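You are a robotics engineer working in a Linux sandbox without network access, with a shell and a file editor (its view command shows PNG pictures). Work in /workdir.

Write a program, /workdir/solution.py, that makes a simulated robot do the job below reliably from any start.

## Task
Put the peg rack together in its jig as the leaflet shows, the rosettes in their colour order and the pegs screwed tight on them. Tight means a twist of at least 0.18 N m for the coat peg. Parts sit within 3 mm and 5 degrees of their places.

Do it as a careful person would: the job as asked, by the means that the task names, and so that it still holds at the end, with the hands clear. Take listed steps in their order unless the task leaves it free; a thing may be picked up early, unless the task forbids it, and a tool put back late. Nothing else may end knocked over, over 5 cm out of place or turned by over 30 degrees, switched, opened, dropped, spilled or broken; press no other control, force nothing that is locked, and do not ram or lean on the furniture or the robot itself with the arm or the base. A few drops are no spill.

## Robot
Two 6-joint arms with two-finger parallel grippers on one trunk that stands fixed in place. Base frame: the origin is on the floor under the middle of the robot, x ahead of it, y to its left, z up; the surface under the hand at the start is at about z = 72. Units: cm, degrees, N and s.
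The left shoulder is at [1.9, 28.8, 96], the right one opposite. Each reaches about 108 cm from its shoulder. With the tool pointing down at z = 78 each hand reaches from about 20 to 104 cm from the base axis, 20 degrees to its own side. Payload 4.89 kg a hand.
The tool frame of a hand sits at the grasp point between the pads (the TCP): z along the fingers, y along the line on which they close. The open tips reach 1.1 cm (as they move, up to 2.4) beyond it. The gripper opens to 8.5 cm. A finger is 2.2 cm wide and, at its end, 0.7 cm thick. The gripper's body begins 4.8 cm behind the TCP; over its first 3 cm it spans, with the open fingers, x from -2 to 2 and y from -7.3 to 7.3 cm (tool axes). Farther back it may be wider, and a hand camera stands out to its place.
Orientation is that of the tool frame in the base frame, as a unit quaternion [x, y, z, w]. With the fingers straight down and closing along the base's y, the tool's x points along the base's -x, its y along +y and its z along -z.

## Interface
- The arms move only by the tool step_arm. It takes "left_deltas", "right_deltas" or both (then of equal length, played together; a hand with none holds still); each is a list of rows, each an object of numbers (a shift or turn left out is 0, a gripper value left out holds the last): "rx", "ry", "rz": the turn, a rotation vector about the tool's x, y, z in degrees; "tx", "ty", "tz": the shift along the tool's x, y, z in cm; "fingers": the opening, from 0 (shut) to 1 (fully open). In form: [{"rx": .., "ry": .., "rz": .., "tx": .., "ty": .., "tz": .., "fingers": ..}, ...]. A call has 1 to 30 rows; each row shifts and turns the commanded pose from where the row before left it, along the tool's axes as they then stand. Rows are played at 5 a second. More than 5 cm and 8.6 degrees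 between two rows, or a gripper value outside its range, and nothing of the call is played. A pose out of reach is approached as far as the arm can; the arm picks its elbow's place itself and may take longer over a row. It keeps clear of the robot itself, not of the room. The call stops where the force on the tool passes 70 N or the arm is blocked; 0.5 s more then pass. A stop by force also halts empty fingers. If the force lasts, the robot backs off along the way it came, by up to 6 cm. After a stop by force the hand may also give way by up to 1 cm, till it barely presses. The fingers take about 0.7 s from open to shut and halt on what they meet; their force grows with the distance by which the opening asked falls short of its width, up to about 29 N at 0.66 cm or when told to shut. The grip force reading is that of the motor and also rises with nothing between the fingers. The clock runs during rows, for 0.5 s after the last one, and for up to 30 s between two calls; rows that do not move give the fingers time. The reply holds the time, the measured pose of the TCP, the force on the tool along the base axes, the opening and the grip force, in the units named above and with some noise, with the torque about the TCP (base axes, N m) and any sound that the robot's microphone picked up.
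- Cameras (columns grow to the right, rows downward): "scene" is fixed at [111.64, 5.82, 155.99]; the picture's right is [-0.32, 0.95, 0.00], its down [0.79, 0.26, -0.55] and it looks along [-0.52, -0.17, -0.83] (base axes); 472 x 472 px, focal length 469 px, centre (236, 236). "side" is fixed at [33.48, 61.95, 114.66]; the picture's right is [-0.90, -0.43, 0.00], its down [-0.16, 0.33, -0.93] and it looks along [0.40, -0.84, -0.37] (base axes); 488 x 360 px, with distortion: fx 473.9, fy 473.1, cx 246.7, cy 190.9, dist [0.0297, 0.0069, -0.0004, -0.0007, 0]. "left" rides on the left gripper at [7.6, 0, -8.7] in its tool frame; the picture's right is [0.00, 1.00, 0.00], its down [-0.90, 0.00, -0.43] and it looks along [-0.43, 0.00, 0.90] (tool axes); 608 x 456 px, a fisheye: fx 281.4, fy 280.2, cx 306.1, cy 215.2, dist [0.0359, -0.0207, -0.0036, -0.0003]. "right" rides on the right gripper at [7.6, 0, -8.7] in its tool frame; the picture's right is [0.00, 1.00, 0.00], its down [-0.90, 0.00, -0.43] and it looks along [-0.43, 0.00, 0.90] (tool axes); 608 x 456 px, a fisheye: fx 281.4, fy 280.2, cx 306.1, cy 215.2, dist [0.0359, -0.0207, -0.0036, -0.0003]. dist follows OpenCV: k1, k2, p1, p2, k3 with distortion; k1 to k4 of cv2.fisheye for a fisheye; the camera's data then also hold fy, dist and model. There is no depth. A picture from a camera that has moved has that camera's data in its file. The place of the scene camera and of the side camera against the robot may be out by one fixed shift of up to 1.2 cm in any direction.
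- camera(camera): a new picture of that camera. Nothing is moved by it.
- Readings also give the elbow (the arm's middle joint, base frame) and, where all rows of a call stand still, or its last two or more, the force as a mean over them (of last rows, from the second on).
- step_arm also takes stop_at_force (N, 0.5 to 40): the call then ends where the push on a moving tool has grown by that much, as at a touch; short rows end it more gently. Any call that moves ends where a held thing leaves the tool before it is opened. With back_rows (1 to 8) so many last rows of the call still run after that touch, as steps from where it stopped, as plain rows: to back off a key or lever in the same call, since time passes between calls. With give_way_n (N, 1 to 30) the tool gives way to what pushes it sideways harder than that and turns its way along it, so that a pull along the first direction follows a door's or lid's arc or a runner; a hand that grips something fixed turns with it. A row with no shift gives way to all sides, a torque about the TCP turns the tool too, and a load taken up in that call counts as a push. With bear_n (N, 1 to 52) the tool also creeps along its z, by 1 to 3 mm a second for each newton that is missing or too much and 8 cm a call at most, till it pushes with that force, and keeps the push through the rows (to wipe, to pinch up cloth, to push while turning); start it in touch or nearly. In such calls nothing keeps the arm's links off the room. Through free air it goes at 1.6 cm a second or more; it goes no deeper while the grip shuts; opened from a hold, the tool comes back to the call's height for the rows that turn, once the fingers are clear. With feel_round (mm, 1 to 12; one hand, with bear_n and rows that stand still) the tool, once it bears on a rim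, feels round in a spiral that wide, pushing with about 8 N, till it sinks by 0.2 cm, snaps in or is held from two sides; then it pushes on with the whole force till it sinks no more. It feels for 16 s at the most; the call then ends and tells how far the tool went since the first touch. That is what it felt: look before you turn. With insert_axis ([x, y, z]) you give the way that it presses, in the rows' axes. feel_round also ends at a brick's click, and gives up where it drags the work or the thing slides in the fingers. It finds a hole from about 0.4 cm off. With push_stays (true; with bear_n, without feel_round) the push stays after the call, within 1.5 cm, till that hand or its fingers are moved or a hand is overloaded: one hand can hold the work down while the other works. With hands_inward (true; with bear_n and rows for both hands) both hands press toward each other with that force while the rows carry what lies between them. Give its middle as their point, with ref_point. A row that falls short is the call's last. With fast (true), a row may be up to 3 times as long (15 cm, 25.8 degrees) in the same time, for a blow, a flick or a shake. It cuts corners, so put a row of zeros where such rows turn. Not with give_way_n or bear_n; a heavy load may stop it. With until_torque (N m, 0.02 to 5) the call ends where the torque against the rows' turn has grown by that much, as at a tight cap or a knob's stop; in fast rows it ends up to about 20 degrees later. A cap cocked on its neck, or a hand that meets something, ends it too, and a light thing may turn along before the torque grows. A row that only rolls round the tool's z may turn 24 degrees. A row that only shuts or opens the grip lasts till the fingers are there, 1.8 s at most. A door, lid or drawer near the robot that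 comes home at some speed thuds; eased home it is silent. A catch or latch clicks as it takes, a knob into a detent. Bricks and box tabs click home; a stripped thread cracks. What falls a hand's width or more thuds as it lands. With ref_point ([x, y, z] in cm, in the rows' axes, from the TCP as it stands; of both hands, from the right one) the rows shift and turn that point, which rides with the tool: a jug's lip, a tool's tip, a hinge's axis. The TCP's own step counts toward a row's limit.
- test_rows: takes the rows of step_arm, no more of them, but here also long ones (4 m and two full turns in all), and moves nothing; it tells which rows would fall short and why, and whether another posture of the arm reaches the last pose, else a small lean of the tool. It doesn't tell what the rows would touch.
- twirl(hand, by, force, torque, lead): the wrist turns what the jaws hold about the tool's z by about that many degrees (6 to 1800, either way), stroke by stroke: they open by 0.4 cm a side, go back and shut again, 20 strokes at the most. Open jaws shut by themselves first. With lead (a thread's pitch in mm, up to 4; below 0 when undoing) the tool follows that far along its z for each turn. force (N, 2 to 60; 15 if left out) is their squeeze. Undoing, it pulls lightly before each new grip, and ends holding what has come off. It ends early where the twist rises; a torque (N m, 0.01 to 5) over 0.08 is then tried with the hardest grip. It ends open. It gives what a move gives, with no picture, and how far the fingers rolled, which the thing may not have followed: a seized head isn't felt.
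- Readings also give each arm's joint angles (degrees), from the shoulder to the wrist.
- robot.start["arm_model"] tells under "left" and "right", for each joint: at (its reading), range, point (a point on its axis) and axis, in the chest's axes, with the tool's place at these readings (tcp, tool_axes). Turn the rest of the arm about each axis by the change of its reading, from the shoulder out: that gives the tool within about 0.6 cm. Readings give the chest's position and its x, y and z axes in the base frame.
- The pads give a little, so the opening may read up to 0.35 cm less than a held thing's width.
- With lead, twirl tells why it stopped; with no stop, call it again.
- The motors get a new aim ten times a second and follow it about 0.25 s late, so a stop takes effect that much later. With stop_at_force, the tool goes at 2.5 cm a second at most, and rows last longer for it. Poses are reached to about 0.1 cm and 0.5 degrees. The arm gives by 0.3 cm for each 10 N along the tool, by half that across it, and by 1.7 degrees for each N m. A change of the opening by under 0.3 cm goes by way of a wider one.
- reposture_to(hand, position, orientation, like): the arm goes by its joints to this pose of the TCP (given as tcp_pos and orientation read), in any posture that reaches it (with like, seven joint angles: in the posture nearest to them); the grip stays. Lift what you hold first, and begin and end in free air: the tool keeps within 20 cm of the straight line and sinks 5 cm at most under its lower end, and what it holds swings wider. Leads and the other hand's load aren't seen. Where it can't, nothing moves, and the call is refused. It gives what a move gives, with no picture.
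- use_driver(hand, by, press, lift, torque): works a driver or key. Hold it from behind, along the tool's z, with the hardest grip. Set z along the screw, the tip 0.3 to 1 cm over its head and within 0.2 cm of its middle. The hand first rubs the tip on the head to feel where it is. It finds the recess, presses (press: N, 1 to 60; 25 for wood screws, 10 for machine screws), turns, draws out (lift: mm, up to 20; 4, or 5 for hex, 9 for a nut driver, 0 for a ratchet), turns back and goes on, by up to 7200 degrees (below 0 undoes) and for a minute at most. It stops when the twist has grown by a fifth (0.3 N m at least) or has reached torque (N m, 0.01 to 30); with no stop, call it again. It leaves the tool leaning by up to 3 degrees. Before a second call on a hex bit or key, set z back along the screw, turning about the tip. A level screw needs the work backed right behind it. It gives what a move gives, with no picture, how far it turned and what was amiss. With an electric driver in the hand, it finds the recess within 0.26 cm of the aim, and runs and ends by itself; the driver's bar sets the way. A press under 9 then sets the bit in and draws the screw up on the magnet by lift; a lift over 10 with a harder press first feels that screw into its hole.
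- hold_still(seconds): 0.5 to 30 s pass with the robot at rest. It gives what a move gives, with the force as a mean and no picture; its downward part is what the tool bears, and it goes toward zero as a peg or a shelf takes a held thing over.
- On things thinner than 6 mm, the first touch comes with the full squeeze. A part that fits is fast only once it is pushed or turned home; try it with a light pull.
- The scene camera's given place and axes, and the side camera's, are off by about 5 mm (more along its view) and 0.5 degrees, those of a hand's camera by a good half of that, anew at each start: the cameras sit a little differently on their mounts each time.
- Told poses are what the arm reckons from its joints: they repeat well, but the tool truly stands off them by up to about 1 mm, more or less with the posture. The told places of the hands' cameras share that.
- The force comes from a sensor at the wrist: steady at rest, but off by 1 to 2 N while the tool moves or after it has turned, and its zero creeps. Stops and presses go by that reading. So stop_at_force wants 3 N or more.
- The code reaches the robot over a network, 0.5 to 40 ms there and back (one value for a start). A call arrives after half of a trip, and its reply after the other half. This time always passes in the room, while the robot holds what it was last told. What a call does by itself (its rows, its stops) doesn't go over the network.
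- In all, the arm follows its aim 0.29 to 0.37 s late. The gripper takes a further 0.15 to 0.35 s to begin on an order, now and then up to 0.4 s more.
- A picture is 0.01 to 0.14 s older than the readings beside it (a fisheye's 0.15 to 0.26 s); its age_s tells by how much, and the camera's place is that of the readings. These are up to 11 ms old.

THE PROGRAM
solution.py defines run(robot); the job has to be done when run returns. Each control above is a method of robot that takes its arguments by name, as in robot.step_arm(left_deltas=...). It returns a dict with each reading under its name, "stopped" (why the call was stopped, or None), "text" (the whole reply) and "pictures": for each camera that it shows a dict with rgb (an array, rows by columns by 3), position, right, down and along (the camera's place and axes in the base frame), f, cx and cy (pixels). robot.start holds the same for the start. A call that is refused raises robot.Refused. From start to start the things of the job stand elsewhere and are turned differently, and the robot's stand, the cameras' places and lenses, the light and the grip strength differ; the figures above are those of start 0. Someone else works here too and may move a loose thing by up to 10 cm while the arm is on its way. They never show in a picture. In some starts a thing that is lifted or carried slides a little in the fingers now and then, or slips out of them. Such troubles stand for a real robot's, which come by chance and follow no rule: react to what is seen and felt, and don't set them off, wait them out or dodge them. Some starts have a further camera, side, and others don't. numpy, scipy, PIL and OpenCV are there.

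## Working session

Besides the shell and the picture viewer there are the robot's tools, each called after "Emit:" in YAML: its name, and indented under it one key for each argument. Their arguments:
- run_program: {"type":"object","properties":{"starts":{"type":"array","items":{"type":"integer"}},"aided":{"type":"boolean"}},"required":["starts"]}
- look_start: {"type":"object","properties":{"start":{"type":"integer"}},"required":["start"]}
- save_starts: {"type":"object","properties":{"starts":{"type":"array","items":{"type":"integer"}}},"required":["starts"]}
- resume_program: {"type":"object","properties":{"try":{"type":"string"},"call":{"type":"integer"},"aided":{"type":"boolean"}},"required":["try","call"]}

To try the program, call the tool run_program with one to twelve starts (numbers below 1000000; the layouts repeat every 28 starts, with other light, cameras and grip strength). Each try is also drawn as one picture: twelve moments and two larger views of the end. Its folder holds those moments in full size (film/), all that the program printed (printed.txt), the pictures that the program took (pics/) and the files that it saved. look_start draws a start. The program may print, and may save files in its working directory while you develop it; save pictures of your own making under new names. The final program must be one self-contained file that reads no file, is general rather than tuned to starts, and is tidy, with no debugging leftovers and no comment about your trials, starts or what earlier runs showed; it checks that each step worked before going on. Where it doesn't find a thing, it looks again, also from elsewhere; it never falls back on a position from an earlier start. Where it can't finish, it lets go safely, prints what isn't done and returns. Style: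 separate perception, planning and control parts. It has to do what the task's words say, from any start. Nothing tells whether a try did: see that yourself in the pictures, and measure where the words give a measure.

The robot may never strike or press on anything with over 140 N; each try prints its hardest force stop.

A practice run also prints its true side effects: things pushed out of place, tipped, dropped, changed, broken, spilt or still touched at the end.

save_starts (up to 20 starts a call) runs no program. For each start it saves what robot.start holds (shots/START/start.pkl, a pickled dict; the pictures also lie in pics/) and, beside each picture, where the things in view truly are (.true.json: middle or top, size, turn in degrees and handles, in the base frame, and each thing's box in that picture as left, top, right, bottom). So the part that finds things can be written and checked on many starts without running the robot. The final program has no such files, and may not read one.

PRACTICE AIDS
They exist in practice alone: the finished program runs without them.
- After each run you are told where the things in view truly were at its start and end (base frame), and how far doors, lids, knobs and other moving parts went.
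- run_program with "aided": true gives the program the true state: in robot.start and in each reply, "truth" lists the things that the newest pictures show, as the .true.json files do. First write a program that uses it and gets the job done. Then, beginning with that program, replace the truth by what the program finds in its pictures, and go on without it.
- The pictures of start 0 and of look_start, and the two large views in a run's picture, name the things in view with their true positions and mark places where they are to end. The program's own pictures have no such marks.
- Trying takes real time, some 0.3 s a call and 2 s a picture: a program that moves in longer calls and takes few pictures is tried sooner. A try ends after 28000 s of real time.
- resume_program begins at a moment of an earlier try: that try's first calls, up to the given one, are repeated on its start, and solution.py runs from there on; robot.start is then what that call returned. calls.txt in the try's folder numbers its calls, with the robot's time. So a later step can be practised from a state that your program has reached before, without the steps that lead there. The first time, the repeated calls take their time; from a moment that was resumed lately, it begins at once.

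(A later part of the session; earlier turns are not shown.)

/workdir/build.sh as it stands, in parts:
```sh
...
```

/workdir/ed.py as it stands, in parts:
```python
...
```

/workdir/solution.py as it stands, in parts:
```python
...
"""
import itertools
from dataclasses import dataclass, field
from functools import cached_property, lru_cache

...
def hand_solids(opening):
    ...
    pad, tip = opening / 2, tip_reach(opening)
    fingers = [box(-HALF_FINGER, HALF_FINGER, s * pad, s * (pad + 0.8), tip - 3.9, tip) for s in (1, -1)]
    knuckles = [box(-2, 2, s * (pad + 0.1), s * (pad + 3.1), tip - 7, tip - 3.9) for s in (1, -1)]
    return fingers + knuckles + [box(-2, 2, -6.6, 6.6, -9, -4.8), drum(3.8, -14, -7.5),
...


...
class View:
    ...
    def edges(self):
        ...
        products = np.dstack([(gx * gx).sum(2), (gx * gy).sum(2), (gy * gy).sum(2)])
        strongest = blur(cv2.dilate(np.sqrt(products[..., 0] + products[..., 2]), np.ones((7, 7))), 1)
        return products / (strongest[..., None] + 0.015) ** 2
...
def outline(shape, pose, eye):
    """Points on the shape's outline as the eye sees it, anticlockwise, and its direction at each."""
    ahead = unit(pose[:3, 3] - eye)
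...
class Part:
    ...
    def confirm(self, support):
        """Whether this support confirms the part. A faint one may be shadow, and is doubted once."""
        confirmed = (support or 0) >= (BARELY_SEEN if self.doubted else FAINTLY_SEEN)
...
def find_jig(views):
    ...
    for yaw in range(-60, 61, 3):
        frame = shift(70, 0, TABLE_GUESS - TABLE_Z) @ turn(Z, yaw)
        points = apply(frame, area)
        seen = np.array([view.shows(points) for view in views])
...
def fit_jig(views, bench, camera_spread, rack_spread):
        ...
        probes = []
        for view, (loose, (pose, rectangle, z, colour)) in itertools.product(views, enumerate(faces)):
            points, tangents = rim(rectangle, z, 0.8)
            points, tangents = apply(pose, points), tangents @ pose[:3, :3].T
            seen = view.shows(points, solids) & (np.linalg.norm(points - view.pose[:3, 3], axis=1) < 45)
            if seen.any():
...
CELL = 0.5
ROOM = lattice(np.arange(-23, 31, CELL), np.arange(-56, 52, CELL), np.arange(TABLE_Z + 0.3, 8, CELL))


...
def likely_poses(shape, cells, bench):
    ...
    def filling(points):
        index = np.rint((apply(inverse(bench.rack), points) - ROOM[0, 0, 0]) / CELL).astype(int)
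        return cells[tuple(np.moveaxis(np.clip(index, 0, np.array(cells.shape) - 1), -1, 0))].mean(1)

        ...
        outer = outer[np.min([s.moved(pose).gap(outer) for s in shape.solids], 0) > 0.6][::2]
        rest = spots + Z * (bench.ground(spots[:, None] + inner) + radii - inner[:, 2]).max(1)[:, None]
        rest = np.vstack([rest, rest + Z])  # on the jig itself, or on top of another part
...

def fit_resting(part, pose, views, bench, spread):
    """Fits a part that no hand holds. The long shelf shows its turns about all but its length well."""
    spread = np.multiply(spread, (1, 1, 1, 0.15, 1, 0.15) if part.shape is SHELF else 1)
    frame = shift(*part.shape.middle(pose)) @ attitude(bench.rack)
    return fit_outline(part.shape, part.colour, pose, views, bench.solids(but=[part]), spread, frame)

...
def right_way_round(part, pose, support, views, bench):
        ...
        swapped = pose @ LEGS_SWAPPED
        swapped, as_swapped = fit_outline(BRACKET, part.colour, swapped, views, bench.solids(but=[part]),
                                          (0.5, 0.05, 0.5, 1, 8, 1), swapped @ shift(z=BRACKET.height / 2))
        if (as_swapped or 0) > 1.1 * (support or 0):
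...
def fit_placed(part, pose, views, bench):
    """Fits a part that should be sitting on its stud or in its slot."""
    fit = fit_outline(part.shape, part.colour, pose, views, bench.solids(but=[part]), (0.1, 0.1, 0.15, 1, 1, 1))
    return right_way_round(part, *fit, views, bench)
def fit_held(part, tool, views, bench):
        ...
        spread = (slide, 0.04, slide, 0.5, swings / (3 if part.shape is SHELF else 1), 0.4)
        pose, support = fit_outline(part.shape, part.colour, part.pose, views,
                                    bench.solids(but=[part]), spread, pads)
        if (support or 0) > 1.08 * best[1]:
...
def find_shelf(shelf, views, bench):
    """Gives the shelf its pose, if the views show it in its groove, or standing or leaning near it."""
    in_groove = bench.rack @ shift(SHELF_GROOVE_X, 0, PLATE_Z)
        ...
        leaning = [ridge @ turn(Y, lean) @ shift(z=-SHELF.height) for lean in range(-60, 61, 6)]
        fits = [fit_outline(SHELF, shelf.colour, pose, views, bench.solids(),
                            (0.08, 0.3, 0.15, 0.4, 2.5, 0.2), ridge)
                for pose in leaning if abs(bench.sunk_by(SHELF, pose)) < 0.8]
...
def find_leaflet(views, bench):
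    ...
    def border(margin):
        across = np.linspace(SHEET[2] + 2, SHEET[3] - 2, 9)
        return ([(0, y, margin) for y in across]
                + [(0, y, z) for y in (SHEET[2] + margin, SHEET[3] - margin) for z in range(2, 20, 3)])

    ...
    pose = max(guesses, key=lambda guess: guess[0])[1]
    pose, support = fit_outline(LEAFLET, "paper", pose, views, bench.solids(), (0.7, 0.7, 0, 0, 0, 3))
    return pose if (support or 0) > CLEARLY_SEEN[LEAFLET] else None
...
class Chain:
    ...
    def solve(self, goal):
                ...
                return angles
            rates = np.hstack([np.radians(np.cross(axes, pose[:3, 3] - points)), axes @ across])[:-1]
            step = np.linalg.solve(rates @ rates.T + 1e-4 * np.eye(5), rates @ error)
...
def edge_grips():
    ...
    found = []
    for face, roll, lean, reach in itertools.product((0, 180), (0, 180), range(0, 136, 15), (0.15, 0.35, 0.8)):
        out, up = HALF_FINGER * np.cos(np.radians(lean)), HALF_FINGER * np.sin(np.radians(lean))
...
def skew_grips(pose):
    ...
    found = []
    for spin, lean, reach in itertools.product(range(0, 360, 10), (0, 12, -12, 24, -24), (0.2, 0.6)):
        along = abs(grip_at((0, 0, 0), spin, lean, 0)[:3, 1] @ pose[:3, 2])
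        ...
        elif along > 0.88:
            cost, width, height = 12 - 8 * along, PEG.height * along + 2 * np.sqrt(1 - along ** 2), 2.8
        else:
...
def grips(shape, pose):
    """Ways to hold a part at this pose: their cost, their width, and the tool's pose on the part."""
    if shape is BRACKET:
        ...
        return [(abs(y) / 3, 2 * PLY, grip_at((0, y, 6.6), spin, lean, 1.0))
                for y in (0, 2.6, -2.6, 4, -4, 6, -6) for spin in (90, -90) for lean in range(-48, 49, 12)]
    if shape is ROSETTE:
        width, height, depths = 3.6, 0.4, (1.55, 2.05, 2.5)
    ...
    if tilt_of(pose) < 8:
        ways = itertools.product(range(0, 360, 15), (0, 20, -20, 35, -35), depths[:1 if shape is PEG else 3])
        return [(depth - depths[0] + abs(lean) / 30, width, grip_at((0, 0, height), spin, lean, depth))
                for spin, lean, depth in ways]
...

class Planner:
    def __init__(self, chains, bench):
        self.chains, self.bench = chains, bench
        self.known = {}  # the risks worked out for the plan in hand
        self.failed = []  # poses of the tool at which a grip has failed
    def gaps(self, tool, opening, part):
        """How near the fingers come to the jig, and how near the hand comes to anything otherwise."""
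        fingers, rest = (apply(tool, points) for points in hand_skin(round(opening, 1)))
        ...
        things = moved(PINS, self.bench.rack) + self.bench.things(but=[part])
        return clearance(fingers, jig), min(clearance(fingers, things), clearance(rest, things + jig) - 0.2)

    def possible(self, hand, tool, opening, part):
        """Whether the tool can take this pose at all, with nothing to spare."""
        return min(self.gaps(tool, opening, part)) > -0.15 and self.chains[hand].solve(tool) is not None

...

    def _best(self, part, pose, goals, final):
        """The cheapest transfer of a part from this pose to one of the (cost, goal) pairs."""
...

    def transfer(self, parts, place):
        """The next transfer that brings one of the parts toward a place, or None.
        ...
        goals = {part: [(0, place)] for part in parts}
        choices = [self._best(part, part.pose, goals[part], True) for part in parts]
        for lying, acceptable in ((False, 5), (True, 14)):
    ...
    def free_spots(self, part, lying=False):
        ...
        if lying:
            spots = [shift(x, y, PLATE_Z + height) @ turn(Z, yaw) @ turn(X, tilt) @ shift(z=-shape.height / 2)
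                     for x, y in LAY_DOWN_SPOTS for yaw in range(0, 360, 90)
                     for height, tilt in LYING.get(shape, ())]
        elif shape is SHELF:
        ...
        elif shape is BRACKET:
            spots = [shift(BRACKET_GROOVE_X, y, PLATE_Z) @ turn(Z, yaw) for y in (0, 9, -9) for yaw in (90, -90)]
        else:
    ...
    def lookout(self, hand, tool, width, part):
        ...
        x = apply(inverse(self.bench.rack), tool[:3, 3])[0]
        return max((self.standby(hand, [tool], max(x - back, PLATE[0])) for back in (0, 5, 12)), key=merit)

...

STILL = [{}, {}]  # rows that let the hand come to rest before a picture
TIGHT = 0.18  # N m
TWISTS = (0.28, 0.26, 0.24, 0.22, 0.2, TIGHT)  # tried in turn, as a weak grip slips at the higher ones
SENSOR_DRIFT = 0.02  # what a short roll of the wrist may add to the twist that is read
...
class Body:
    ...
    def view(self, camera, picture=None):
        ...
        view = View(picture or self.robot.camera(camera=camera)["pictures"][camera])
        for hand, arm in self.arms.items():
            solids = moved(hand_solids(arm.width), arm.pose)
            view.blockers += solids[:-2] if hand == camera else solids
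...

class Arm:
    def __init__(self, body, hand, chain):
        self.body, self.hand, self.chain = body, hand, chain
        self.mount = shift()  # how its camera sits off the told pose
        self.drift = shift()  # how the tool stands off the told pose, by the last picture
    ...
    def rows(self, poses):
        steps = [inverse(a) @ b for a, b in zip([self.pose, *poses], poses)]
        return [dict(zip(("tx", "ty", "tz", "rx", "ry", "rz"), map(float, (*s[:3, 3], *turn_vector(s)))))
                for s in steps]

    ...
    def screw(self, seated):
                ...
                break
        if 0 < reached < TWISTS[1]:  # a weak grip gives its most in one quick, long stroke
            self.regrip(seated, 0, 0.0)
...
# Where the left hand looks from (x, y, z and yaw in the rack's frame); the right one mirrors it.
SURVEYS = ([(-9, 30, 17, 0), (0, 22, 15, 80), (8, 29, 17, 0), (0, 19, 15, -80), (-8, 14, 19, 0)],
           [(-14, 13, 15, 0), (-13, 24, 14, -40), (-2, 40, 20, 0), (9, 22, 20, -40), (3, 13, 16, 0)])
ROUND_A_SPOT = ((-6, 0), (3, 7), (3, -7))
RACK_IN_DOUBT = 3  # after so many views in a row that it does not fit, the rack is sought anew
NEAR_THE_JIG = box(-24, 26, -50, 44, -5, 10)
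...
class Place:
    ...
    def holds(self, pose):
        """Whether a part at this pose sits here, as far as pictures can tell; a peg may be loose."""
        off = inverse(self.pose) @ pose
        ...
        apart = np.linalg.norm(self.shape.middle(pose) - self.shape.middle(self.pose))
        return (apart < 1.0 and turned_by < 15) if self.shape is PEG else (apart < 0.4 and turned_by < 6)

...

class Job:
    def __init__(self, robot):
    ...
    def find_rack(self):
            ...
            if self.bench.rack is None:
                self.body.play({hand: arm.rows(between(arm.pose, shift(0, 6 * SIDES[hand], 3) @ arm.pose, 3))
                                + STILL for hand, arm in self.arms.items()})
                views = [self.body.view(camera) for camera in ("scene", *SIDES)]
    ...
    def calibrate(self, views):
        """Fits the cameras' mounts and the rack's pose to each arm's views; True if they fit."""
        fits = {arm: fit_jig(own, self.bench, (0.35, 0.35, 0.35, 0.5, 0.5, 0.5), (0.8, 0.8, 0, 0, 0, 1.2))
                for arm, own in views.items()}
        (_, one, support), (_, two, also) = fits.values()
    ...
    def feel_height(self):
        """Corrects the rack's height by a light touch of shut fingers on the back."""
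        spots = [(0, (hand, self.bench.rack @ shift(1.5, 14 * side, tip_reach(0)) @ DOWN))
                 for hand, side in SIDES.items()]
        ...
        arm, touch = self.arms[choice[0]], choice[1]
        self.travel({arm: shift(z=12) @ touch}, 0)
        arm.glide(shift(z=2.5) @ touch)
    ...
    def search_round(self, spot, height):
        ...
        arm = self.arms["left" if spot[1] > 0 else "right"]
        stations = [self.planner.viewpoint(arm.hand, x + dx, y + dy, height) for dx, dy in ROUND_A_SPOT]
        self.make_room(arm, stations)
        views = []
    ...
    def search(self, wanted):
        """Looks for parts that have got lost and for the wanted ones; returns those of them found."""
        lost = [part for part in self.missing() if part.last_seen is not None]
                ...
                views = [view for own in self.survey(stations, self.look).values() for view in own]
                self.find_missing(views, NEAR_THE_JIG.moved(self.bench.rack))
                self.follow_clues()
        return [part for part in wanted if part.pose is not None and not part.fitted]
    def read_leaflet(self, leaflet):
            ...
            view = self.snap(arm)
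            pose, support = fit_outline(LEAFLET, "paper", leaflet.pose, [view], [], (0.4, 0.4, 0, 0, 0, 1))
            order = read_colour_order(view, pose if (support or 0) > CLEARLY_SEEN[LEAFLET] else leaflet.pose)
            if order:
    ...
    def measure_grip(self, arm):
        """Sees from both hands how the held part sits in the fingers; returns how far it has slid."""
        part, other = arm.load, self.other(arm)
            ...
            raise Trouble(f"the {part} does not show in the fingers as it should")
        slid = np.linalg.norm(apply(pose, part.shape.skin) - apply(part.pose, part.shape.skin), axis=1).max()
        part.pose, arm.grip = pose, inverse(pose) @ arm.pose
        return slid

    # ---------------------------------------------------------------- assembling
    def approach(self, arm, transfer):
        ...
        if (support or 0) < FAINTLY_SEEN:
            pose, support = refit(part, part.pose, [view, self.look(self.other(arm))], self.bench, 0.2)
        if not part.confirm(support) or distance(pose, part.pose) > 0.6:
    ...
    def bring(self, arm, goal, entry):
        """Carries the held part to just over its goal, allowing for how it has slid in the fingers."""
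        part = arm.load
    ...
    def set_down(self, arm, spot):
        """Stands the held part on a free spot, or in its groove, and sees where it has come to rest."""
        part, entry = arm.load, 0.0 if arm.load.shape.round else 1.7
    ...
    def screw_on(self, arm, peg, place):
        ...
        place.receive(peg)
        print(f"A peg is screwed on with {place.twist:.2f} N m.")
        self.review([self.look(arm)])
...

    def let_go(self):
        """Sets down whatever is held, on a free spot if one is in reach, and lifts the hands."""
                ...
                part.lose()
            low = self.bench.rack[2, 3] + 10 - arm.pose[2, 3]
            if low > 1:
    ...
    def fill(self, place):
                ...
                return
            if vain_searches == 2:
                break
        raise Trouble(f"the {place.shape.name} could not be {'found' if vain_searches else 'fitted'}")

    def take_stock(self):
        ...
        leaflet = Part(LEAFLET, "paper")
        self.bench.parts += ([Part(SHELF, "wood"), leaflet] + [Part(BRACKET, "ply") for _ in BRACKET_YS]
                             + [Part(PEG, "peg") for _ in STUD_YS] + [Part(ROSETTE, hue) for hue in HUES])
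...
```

```bash
cd /workdir && cat > /tmp/e.py <<'E'
import sys; sys.path.insert(0,'.')
from ed import sub
sub('a','''    fingers = [box(-HALF_FINGER, HALF_FINGER, s * pad, s * (pad + 0.8), tip - 3.9, tip) for''','''    fingers = [box(-HALF_FINGER, HALF_FINGER, s * pad, s * (pad + 0.8), tip - 3.9, tip)
               for''')
sub('a','import itertools\n','import itertools\nfrom contextlib import suppress\n')
sub('b','''        strongest = blur(cv2.dilate(np.sqrt(products[..., 0] + products[..., 2]), np.ones((7, 7))), 1)''','''        strength = np.sqrt(products[..., 0] + products[..., 2])
        strongest = blur(cv2.dilate(strength, np.ones((7, 7))), 1)''')
sub('b',"Points on the shape's outline as the eye sees it, anticlockwise, and its direction at each.","Points round the shape's outline as the eye sees it, anticlockwise, and their tangents.")
sub('c',"Whether this support confirms the part. A faint one may be shadow, and is doubted once.","Whether this support confirms the part. A faint one, as in shadow, is doubted once.")
sub('c','''        for view, (loose, (pose, rectangle, z, colour)) in itertools.product(views, enumerate(faces)):
''','''        for view, loose in itertools.product(views, (0, 1)):
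            pose, rectangle, z, colour = faces[loose]
''')
sub('c','''            seen = view.shows(points, solids) & (np.linalg.norm(points - view.pose[:3, 3], axis=1) < 45)''','''            near = np.linalg.norm(points - view.pose[:3, 3], axis=1) < 45
            seen = view.shows(points, solids) & near''')
sub('c','np.arange(-56, 52, CELL), np','np.arange(-56, 52, CELL),\n               np')
sub('c','''        return cells[tuple(np.moveaxis(np.clip(index, 0, np.array(cells.shape) - 1), -1, 0))].mean(1)''','''        index = np.clip(index, 0, np.array(cells.shape) - 1)
        return cells[tuple(np.moveaxis(index, -1, 0))].mean(1)''')
sub('c','''        rest = spots + Z * (bench.ground(spots[:, None] + inner) + radii - inner[:, 2]).max(1)[:, None]''','''        heights = (bench.ground(spots[:, None] + inner) + radii - inner[:, 2]).max(1)
        rest = spots + Z * heights[:, None]''')
sub('c',"Fits a part that no hand holds. The long shelf shows its turns about all but its length well.","Fits a part that no hand holds. The long shelf is mainly free to turn about its length.")
sub('c','''def fit_resting(''','''def fit_part(part, pose, views, bench, spread, frame=None):
    """Fits a part's outline near this pose, wherever nothing else on the bench hides it."""
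    others = bench.solids(but=[part])
    return fit_outline(part.shape, part.colour, pose, views, others, spread, frame)


def fit_resting(''')
sub('c','return fit_outline(part.shape, part.colour, pose, views, bench.solids(but=[part]), spread, frame)','return fit_part(part, pose, views, bench, spread, frame)')
sub('c','''fit_outline(BRACKET, part.colour, swapped, views, bench.solids(but=[part]),
                                          (0.5, 0.05, 0.5, 1, 8, 1), swapped @''','''fit_part(part, swapped, views, bench, (0.5, 0.05, 0.5, 1, 8, 1),
                                       swapped @''')
sub('c','fit_outline(part.shape, part.colour, pose, views, bench.solids(but=[part]), (0.1,','fit_part(part, pose, views, bench, (0.1,')
sub('c','''fit_outline(part.shape, part.colour, part.pose, views,
                                    bench.solids(but=[part]), spread, pads)''','fit_part(part, part.pose, views, bench, spread, pads)')
sub('c',"Gives the shelf its pose, if the views show it in its groove, or standing or leaning near it.","Gives the shelf its pose, if it shows in its groove, or standing or leaning near it.")
sub('c','''        return ([(0, y, margin) for y in across]
                + [(0, y, z) for y in (SHEET[2] + margin, SHEET[3] - margin) for z in range(2, 20, 3)])''','''        sides = (SHEET[2] + margin, SHEET[3] - margin)
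        return ([(0, y, margin) for y in across]
                + [(0, y, z) for y in sides for z in range(2, 20, 3)])''')
sub('c','bench.solids(), (0.7, 0.7, 0, 0, 0, 3))','bench.solids(),\n                                (0.7, 0.7, 0, 0, 0, 3))')
sub('d','''            rates = np.hstack([np.radians(np.cross(axes, pose[:3, 3] - points)), axes @ across])[:-1]''','''            sweeps = np.radians(np.cross(axes, pose[:3, 3] - points))
            rates = np.hstack([sweeps, axes @ across])[:-1]''')
sub('d','''    for face, roll, lean, reach in itertools.product((0, 180), (0, 180), range(0, 136, 15), (0.15, 0.35, 0.8)):''','''    ways = itertools.product((0, 180), (0, 180), range(0, 136, 15), (0.15, 0.35, 0.8))
    for face, roll, lean, reach in ways:''')
sub('d','''    for spin, lean, reach in itertools.product(range(0, 360, 10), (0, 12, -12, 24, -24), (0.2, 0.6)):''','''    ways = itertools.product(range(0, 360, 10), (0, 12, -12, 24, -24), (0.2, 0.6))
    for spin, lean, reach in ways:''')
sub('d','''            cost, width, height = 12 - 8 * along, PEG.height * along + 2 * np.sqrt(1 - along ** 2), 2.8''','''            diagonal = PEG.height * along + 2 * np.sqrt(max(1 - along ** 2, 0))
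            cost, width, height = 12 - 8 * along, diagonal, PEG.height / 2''')
sub('d',"Ways to hold a part at this pose: their cost, their width, and the tool's pose on the part.","Ways to hold a part at this pose: cost, width, and the tool's pose on the part.")
sub('d','''for spin in (90, -90) for lean in range(-48''','''for spin in (90, -90)
                for lean in range(-48''')
sub('d','''        ways = itertools.product(range(0, 360, 15), (0, 20, -20, 35, -35), depths[:1 if shape is PEG else 3])
        return [(depth - depths[0] + abs(lean) / 30, width, grip_at((0, 0, height), spin, lean, depth))''','''        depths = depths[:1] if shape is PEG else depths
        ways = itertools.product(range(0, 360, 15), (0, 20, -20, 35, -35), depths)
        return [(depth - depths[0] + abs(lean) / 30, width, grip_at(height * Z, spin, lean, depth))''')
sub('d','width, grip_at((0, 0, height), spin','width, grip_at(height * Z, spin')
sub('d',"How near the fingers come to the jig, and how near the hand comes to anything otherwise.","How near the fingers come to the jig, and the hand's least gap apart from that.")
sub('d','''        return clearance(fingers, jig), min(clearance(fingers, things), clearance(rest, things + jig) - 0.2)''','''        gap = min(clearance(fingers, things), clearance(rest, things + jig) - 0.2)
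        return clearance(fingers, jig), gap''')
sub('d','''        return min(self.gaps(tool, opening, part)) > -0.15 and self.chains[hand].solve(tool) is not None''','''        return (min(self.gaps(tool, opening, part)) > -0.15
                and self.chains[hand].solve(tool) is not None)''')
sub('d',('    def _best(','    def transfer('),'''    def grip_risk(self, hand, tool, width, part):
        """The risk of having the fingers open round a part of this width."""
        key = (hand, part, round(width, 1), (np.round(tool, 2) + 0.0).tobytes())
        if key not in self.known:
            self.known[key] = self.risk(hand, tool, width + FINGER_ROOM, part)
        return self.known[key]

    def effort(self, hand, tools):
        """The cost of leaning the tool, of turning it, and of reaching over to the other side."""
        rack, lean = self.bench.rack, np.degrees(np.arccos(np.clip(-tools[..., 2, 2], -1, 1)))
        return ((lean / 40) ** 2 + (1 + tools[..., :3, 0] @ rack[:3, 0]) / 3
                - SIDES[hand] * (tools[..., 1, 3] - rack[1, 3]) / 100)

    def options(self, shape, pose, goals, final):
        """Yields per hand and grip the poses in which a part may end up, with their least costs."""
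        spins = [turn(Z, spin) for spin in (range(0, 360, 30) if shape.round else (0,))]
        onward = np.repeat([cost + distance(pose, goal) / 30 for cost, goal in goals], len(spins))
        poses = np.array([goal @ spin for _, goal in goals for spin in spins])
        ways = grips(shape, pose)
        if shape is PEG and tilt_of(poses[0]) > 45:
            ways += skew_grips(pose)
        for (cost, width, grip), hand in itertools.product(ways, SIDES):
            taking = pose @ grip
            from_above, along_axis = taking[2, 2] < -0.34, grip[2, 2] < -0.9998
            if from_above and (along_axis or not (final and shape.round)):
                cost += 2 * sum(np.abs(taking - tool).max() < 0.3 for tool in self.failed)
                ends = poses @ turn(Z, shape.round * np.degrees(np.arctan2(grip[0, 1], grip[1, 1])))
                costs = cost + self.effort(hand, taking) + self.effort(hand, ends @ grip) + onward
                if shape is ROSETTE:  # rather kept as it was turned
                    costs += np.linalg.norm(ends[:, :3, 0] - pose[:3, 0], axis=1)
                yield costs, ends, hand, width, grip

    def best_transfer(self, part, pose, goals, final):
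        """The cheapest transfer of a part from this pose to one of the (cost, goal) pairs."""
        best, leaving = (np.inf, None), shift(z=part.shape.drop)
        options = self.options(part.shape, pose, goals, final) if goals else ()
        for costs, ends, hand, width, grip in sorted(options, key=lambda option: option[0].min()):
            if costs.min() >= best[0]:
                break
            cost, end = cheapest(
                zip(costs + self.grip_risk(hand, pose @ grip, width, part), ends),
                lambda end: self.grip_risk(hand, leaving @ end @ grip, width, part), best[0])
            if end is not None:
                best = (cost, Transfer(hand, part, grip, width, end, final))
        return best

''')
sub('d','self._best(','self.best_transfer(',3)
sub('d','''turn(X, tilt) @ shift(z=-shape.height / 2)
''','''turn(X, tilt)
                     @ shift(z=-shape.height / 2)
''')
sub('d','''@ turn(Z, yaw) for y in (0, 9, -9)''','''@ turn(Z, yaw)
                     for y in (0, 9, -9)''')
sub('d','''        return max((self.standby(hand, [tool], max(x - back, PLATE[0])) for back in (0, 5, 12)), key=merit)''','''        poses = [self.standby(hand, [tool], max(x - back, PLATE[0])) for back in (0, 5, 12)]
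        return max(poses, key=merit)''')
sub('e','# tried in turn, as a weak grip slips at the higher ones','# tried in turn, as a weak grip slips at the first')
sub('e','''        return [dict(zip(("tx", "ty", "tz", "rx", "ry", "rz"), map(float, (*s[:3, 3], *turn_vector(s)))))
                for s in steps]''','''        return [dict(zip(ROW_KEYS, map(float, (*step[:3, 3], *turn_vector(step)))))
                for step in steps]''')
sub('e','STILL = [','ROW_KEYS = ("tx", "ty", "tz", "rx", "ry", "rz")\nSTILL = [')
sub('e','if 0 < reached < TWISTS[1]:','if reached < TWISTS[1]:')
sub('f',('SURVEYS = ','ROUND_A_SPOT'),'''SURVEYS = (
    [(-9, 30, 17, 0), (0, 22, 15, 80), (8, 29, 17, 0), (0, 19, 15, -80), (-8, 14, 19, 0)],
    [(-14, 13, 15, 0), (-13, 24, 14, -40), (-2, 40, 20, 0), (9, 22, 20, -40), (3, 13, 16, 0)])
''')
sub('f',"Whether a part at this pose sits here, as far as pictures can tell; a peg may be loose.","Whether a part at this pose sits here, as far as pictures tell; a peg may be loose.")
sub('f','''        return (apart < 1.0 and turned_by < 15) if self.shape is PEG else (apart < 0.4 and turned_by < 6)''','''        most_apart, most_turned = (1.0, 15) if self.shape is PEG else (0.4, 6)
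        return apart < most_apart and turned_by < most_turned''')
sub('f','''                self.body.play({hand: arm.rows(between(arm.pose, shift(0, 6 * SIDES[hand], 3) @ arm.pose, 3))
                                + STILL for hand, arm in self.arms.items()})''','''                for hand, arm in self.arms.items():
                    arm.glide(shift(0, 6 * SIDES[hand], 3) @ arm.pose)''')
sub('f','''        fits = {arm: fit_jig(own, self.bench, (0.35, 0.35, 0.35, 0.5, 0.5, 0.5), (0.8, 0.8, 0, 0, 0, 1.2))
                for arm, own in views.items()}''','''        spreads = (0.35, 0.35, 0.35, 0.5, 0.5, 0.5), (0.8, 0.8, 0, 0, 0, 1.2)
        fits = {arm: fit_jig(own, self.bench, *spreads) for arm, own in views.items()}''')
sub('f',('        spots = [(0, (hand, self.bench.rack','        self.travel({arm: shift(z=12)'),'''        spots = {hand: self.bench.rack @ shift(1.5, 14 * side, tip_reach(0)) @ DOWN
                 for hand, side in SIDES.items()}
        risk, hand = min((self.planner.risk(hand, shift(z=2) @ spot, 0), hand)
                         for hand, spot in spots.items())
        if risk == np.inf:
            raise Trouble("the rack is out of reach")
        arm, touch = self.arms[hand], spots[hand]
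''')
sub('f','y + dy, height) for dx','y + dy, height)\n                    for dx')
sub('f',"Looks for parts that have got lost and for the wanted ones; returns those of them found.","Looks for lost parts and for the wanted ones; returns the wanted ones that are there.")
sub('f','[view], [], (0.4, 0.4, 0, 0, 0, 1))','[view], [],\n                                        (0.4, 0.4, 0, 0, 0, 1))')
sub('f','''            order = read_colour_order(view, pose if (support or 0) > CLEARLY_SEEN[LEAFLET] else leaflet.pose)''','''            fits = (support or 0) > CLEARLY_SEEN[LEAFLET]
            order = read_colour_order(view, pose if fits else leaflet.pose)''')
sub('f',"Sees from both hands how the held part sits in the fingers; returns how far it has slid.","Sees from both hands how the held part sits in the fingers; returns how far it slid.")
sub('f','''        slid = np.linalg.norm(apply(pose, part.shape.skin) - apply(part.pose, part.shape.skin), axis=1).max()
''','''        slides = apply(pose, part.shape.skin) - apply(part.pose, part.shape.skin)
''')
sub('f','        return slid\n','        return np.linalg.norm(slides, axis=1).max()\n')
sub('f','''            pose, support = refit(part, part.pose, [view, self.look(self.other(arm))], self.bench, 0.2)''','''            views = [view, self.look(self.other(arm))]
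            pose, support = refit(part, part.pose, views, self.bench, 0.2)''')
sub('f',"Carries the held part to just over its goal, allowing for how it has slid in the fingers.","Carries the held part to just over its goal, allowing for any slide in the fingers.")
sub('f',"Stands the held part on a free spot, or in its groove, and sees where it has come to rest.","Puts the held part on a free spot, or in its groove, and sees where it comes to rest.")
sub('f','''        raise Trouble(f"the {place.shape.name} could not be {'found' if vain_searches else 'fitted'}")''','''        raise Trouble(f"the {place.shape.name} could not be fitted")''')
sub('f','''            if vain_searches == 2:
                break
''','''            if vain_searches == 2:
                raise Trouble(f"the {place.shape.name} could not be found")
''')
sub('f',('        self.bench.parts += ([Part(SHELF','        self.find_missing(views, NEAR_THE_JIG.moved(self.bench.rack))\n        return leaflet'),'''        self.bench.parts += [Part(SHELF, "wood"), leaflet]
        self.bench.parts += [Part(BRACKET, "ply") for _ in BRACKET_YS]
        self.bench.parts += [Part(PEG, "peg") for _ in STUD_YS]
        self.bench.parts += [Part(ROSETTE, hue) for hue in HUES]
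''')
sub('f',('        rack = self.bench.rack\n        self.places = (','        for _ in range(2 * len'),'''        self.places = rack_places(self.bench.rack, self.read_leaflet(leaflet))
''')
sub('f','''class Job:''','''def rack_places(rack, colours):
    """The places of the parts, in the order of the leaflet's steps."""
    rosettes = [Place(ROSETTE, colour, rack @ shift(STUD_X, y), STUD_TOP)
                for colour, y in zip(colours, STUD_YS)]
    bare_stud = STUD_TOP - ROSETTE.height - THREAD
    pegs = [Place(PEG, "peg", rack @ shift(STUD_X, y, ROSETTE.height), bare_stud) for y in STUD_YS]
    brackets = [Place(BRACKET, "ply", rack @ shift(BRACKET_X, y, -TAB), TAB) for y in BRACKET_YS]
    shelf = Place(SHELF, "wood", rack @ shift(SHELF_X, 0, -TAB), TAB)
    return rosettes[::-1] + pegs + brackets + [shelf]


class Job:
    """Looks, plans and acts in turn until every place is filled."""
''')
sub('f',('    def let_go(self):','            low = self'),'''    def put_aside(self, arm):
        """Sets down what the arm holds: on a free spot if it gets to one, else where it is."""
        part = arm.load
        tool = self.planner.refuge(arm.hand, part, arm.grip, arm.width)
        if tool is not None:
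            with suppress(Trouble):
                self.make_room(arm, [arm.pose, tool])
                self.travel({arm: shift(z=3) @ tool})
        if arm.load:
            to_table = self.bench.rack[2, 3] + TABLE_Z - 0.5 - part.middle[2]
            arm.feel(shift(z=to_table) @ arm.pose, 0.3)
            arm.release()
            part.lose()

    def let_go(self):
        """Empties the hands, and lifts them if they are down among the parts."""
        for arm in self.arms.values():
            if arm.load:
                self.put_aside(arm)
''')
sub('f','''        print(f"A peg is screwed on with {place.twist:.2f} N m.")''','''        print(f"A peg is screwed on with {place.twist:.2f} N m." if place.done
              else "A peg is on its stud, but does not get tight.")''')
sub('d','class Planner:\n','class Planner:\n    """Chooses hands, grips and ways by what is known of the bench. It moves nothing."""\n\n')
sub('e','class Arm:\n','class Arm:\n    """One arm, with the part that it holds."""\n\n')
E
python3 /tmp/e.py && ./build.sh final && awk 'length>100{print FNR": "$0}' solution.py; python3 t_p.py 20 5 13; python3 /tmp/a.py 024_start424 | tail -1 | cut -c1-100; python3 t_tw2.py | tail -1; grep -n -i -E "note|dev|trial|start [0-9]|truth|open\(|pickle" solution.py | head
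```

```text
1932 solution.py
L 20 [83.5 -8. ]
  blue rosette 5.7 left False [-5 27  1  0  0  0] [ 1 10  2  0  0  0] 4.1
  green rosette 5.6 left False [  7  27   1   0   0 -30] [  1  10   2   0   0 -30] 4.1
  peg 7.0 right False [  5 -37   0  10 -10  90] [ -7 -25   3  36  63 -52] 2.3
  shelf 3.6 right True [ 10  -4   6  19  19 -89] [  4  -4   6  19  19 -89] 1.1
L 5 [73.5 -3. ]
  peg 7.8 right False [ -6 -36   0  20 -20  88] [ -7 -25   3  18  68 -26] 0.9
L 13 [83.5 -3. ]
  blue rosette 5.6 left False [-5 27  1  0  0  0] [1 3 2 0 0 0] 4.5
  peg 4.1 right False [-11 -22   4   0   0   0] [ -8 -10   4   0   0   0] 13.9
  peg 7.7 right False [ 12 -37   0   9  -9  90] [ -7 -25   3  36  63 -52] 2.9
  shelf 4.5 right True [ 10  -5   6  28  28 -87] [  4  -5   6  28  28 -87] 1.3
(np.float64(14.768821996157547), np.float64(5.923836838865006), False, array([ -8.72,  22.  ,  -0.9 
023_start417 343:0.40/0.34 360:0.46/0.34 438:0.35/0.42
429:    """The likeliest amounts of the motions, in standard deviations, and each point's support."""
```

```bash
cd /workdir && wc -l solution.py && python3 -c "import solution; print('ok')" && ls && md5sum solution.py
```

```text
1932 solution.py
ok
base.py
build.sh
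cam.py
dev.py
drop.py
ed.py
fp.py
jolt.py
lg.sh
lt.py
ov.py
ovr.py
pics
runs
shots
solution.py
src
st.py
start0
t_cal.py
t_cal2.py
t_col.py
t_f.py
t_flat.py
t_g.py
t_held.py
t_l.py
t_lf.py
t_mc.py
t_o.py
t_o2.py
t_p.py
t_sep.py
t_shelf.py
t_sv.py
t_tw.py
t_tw2.py
t_tw3.py
t_v.py
t_x.py
tmp
tools.py
tt.py
f298cdb3d2e75f54cf72c132aeca6bb5  solution.py
```

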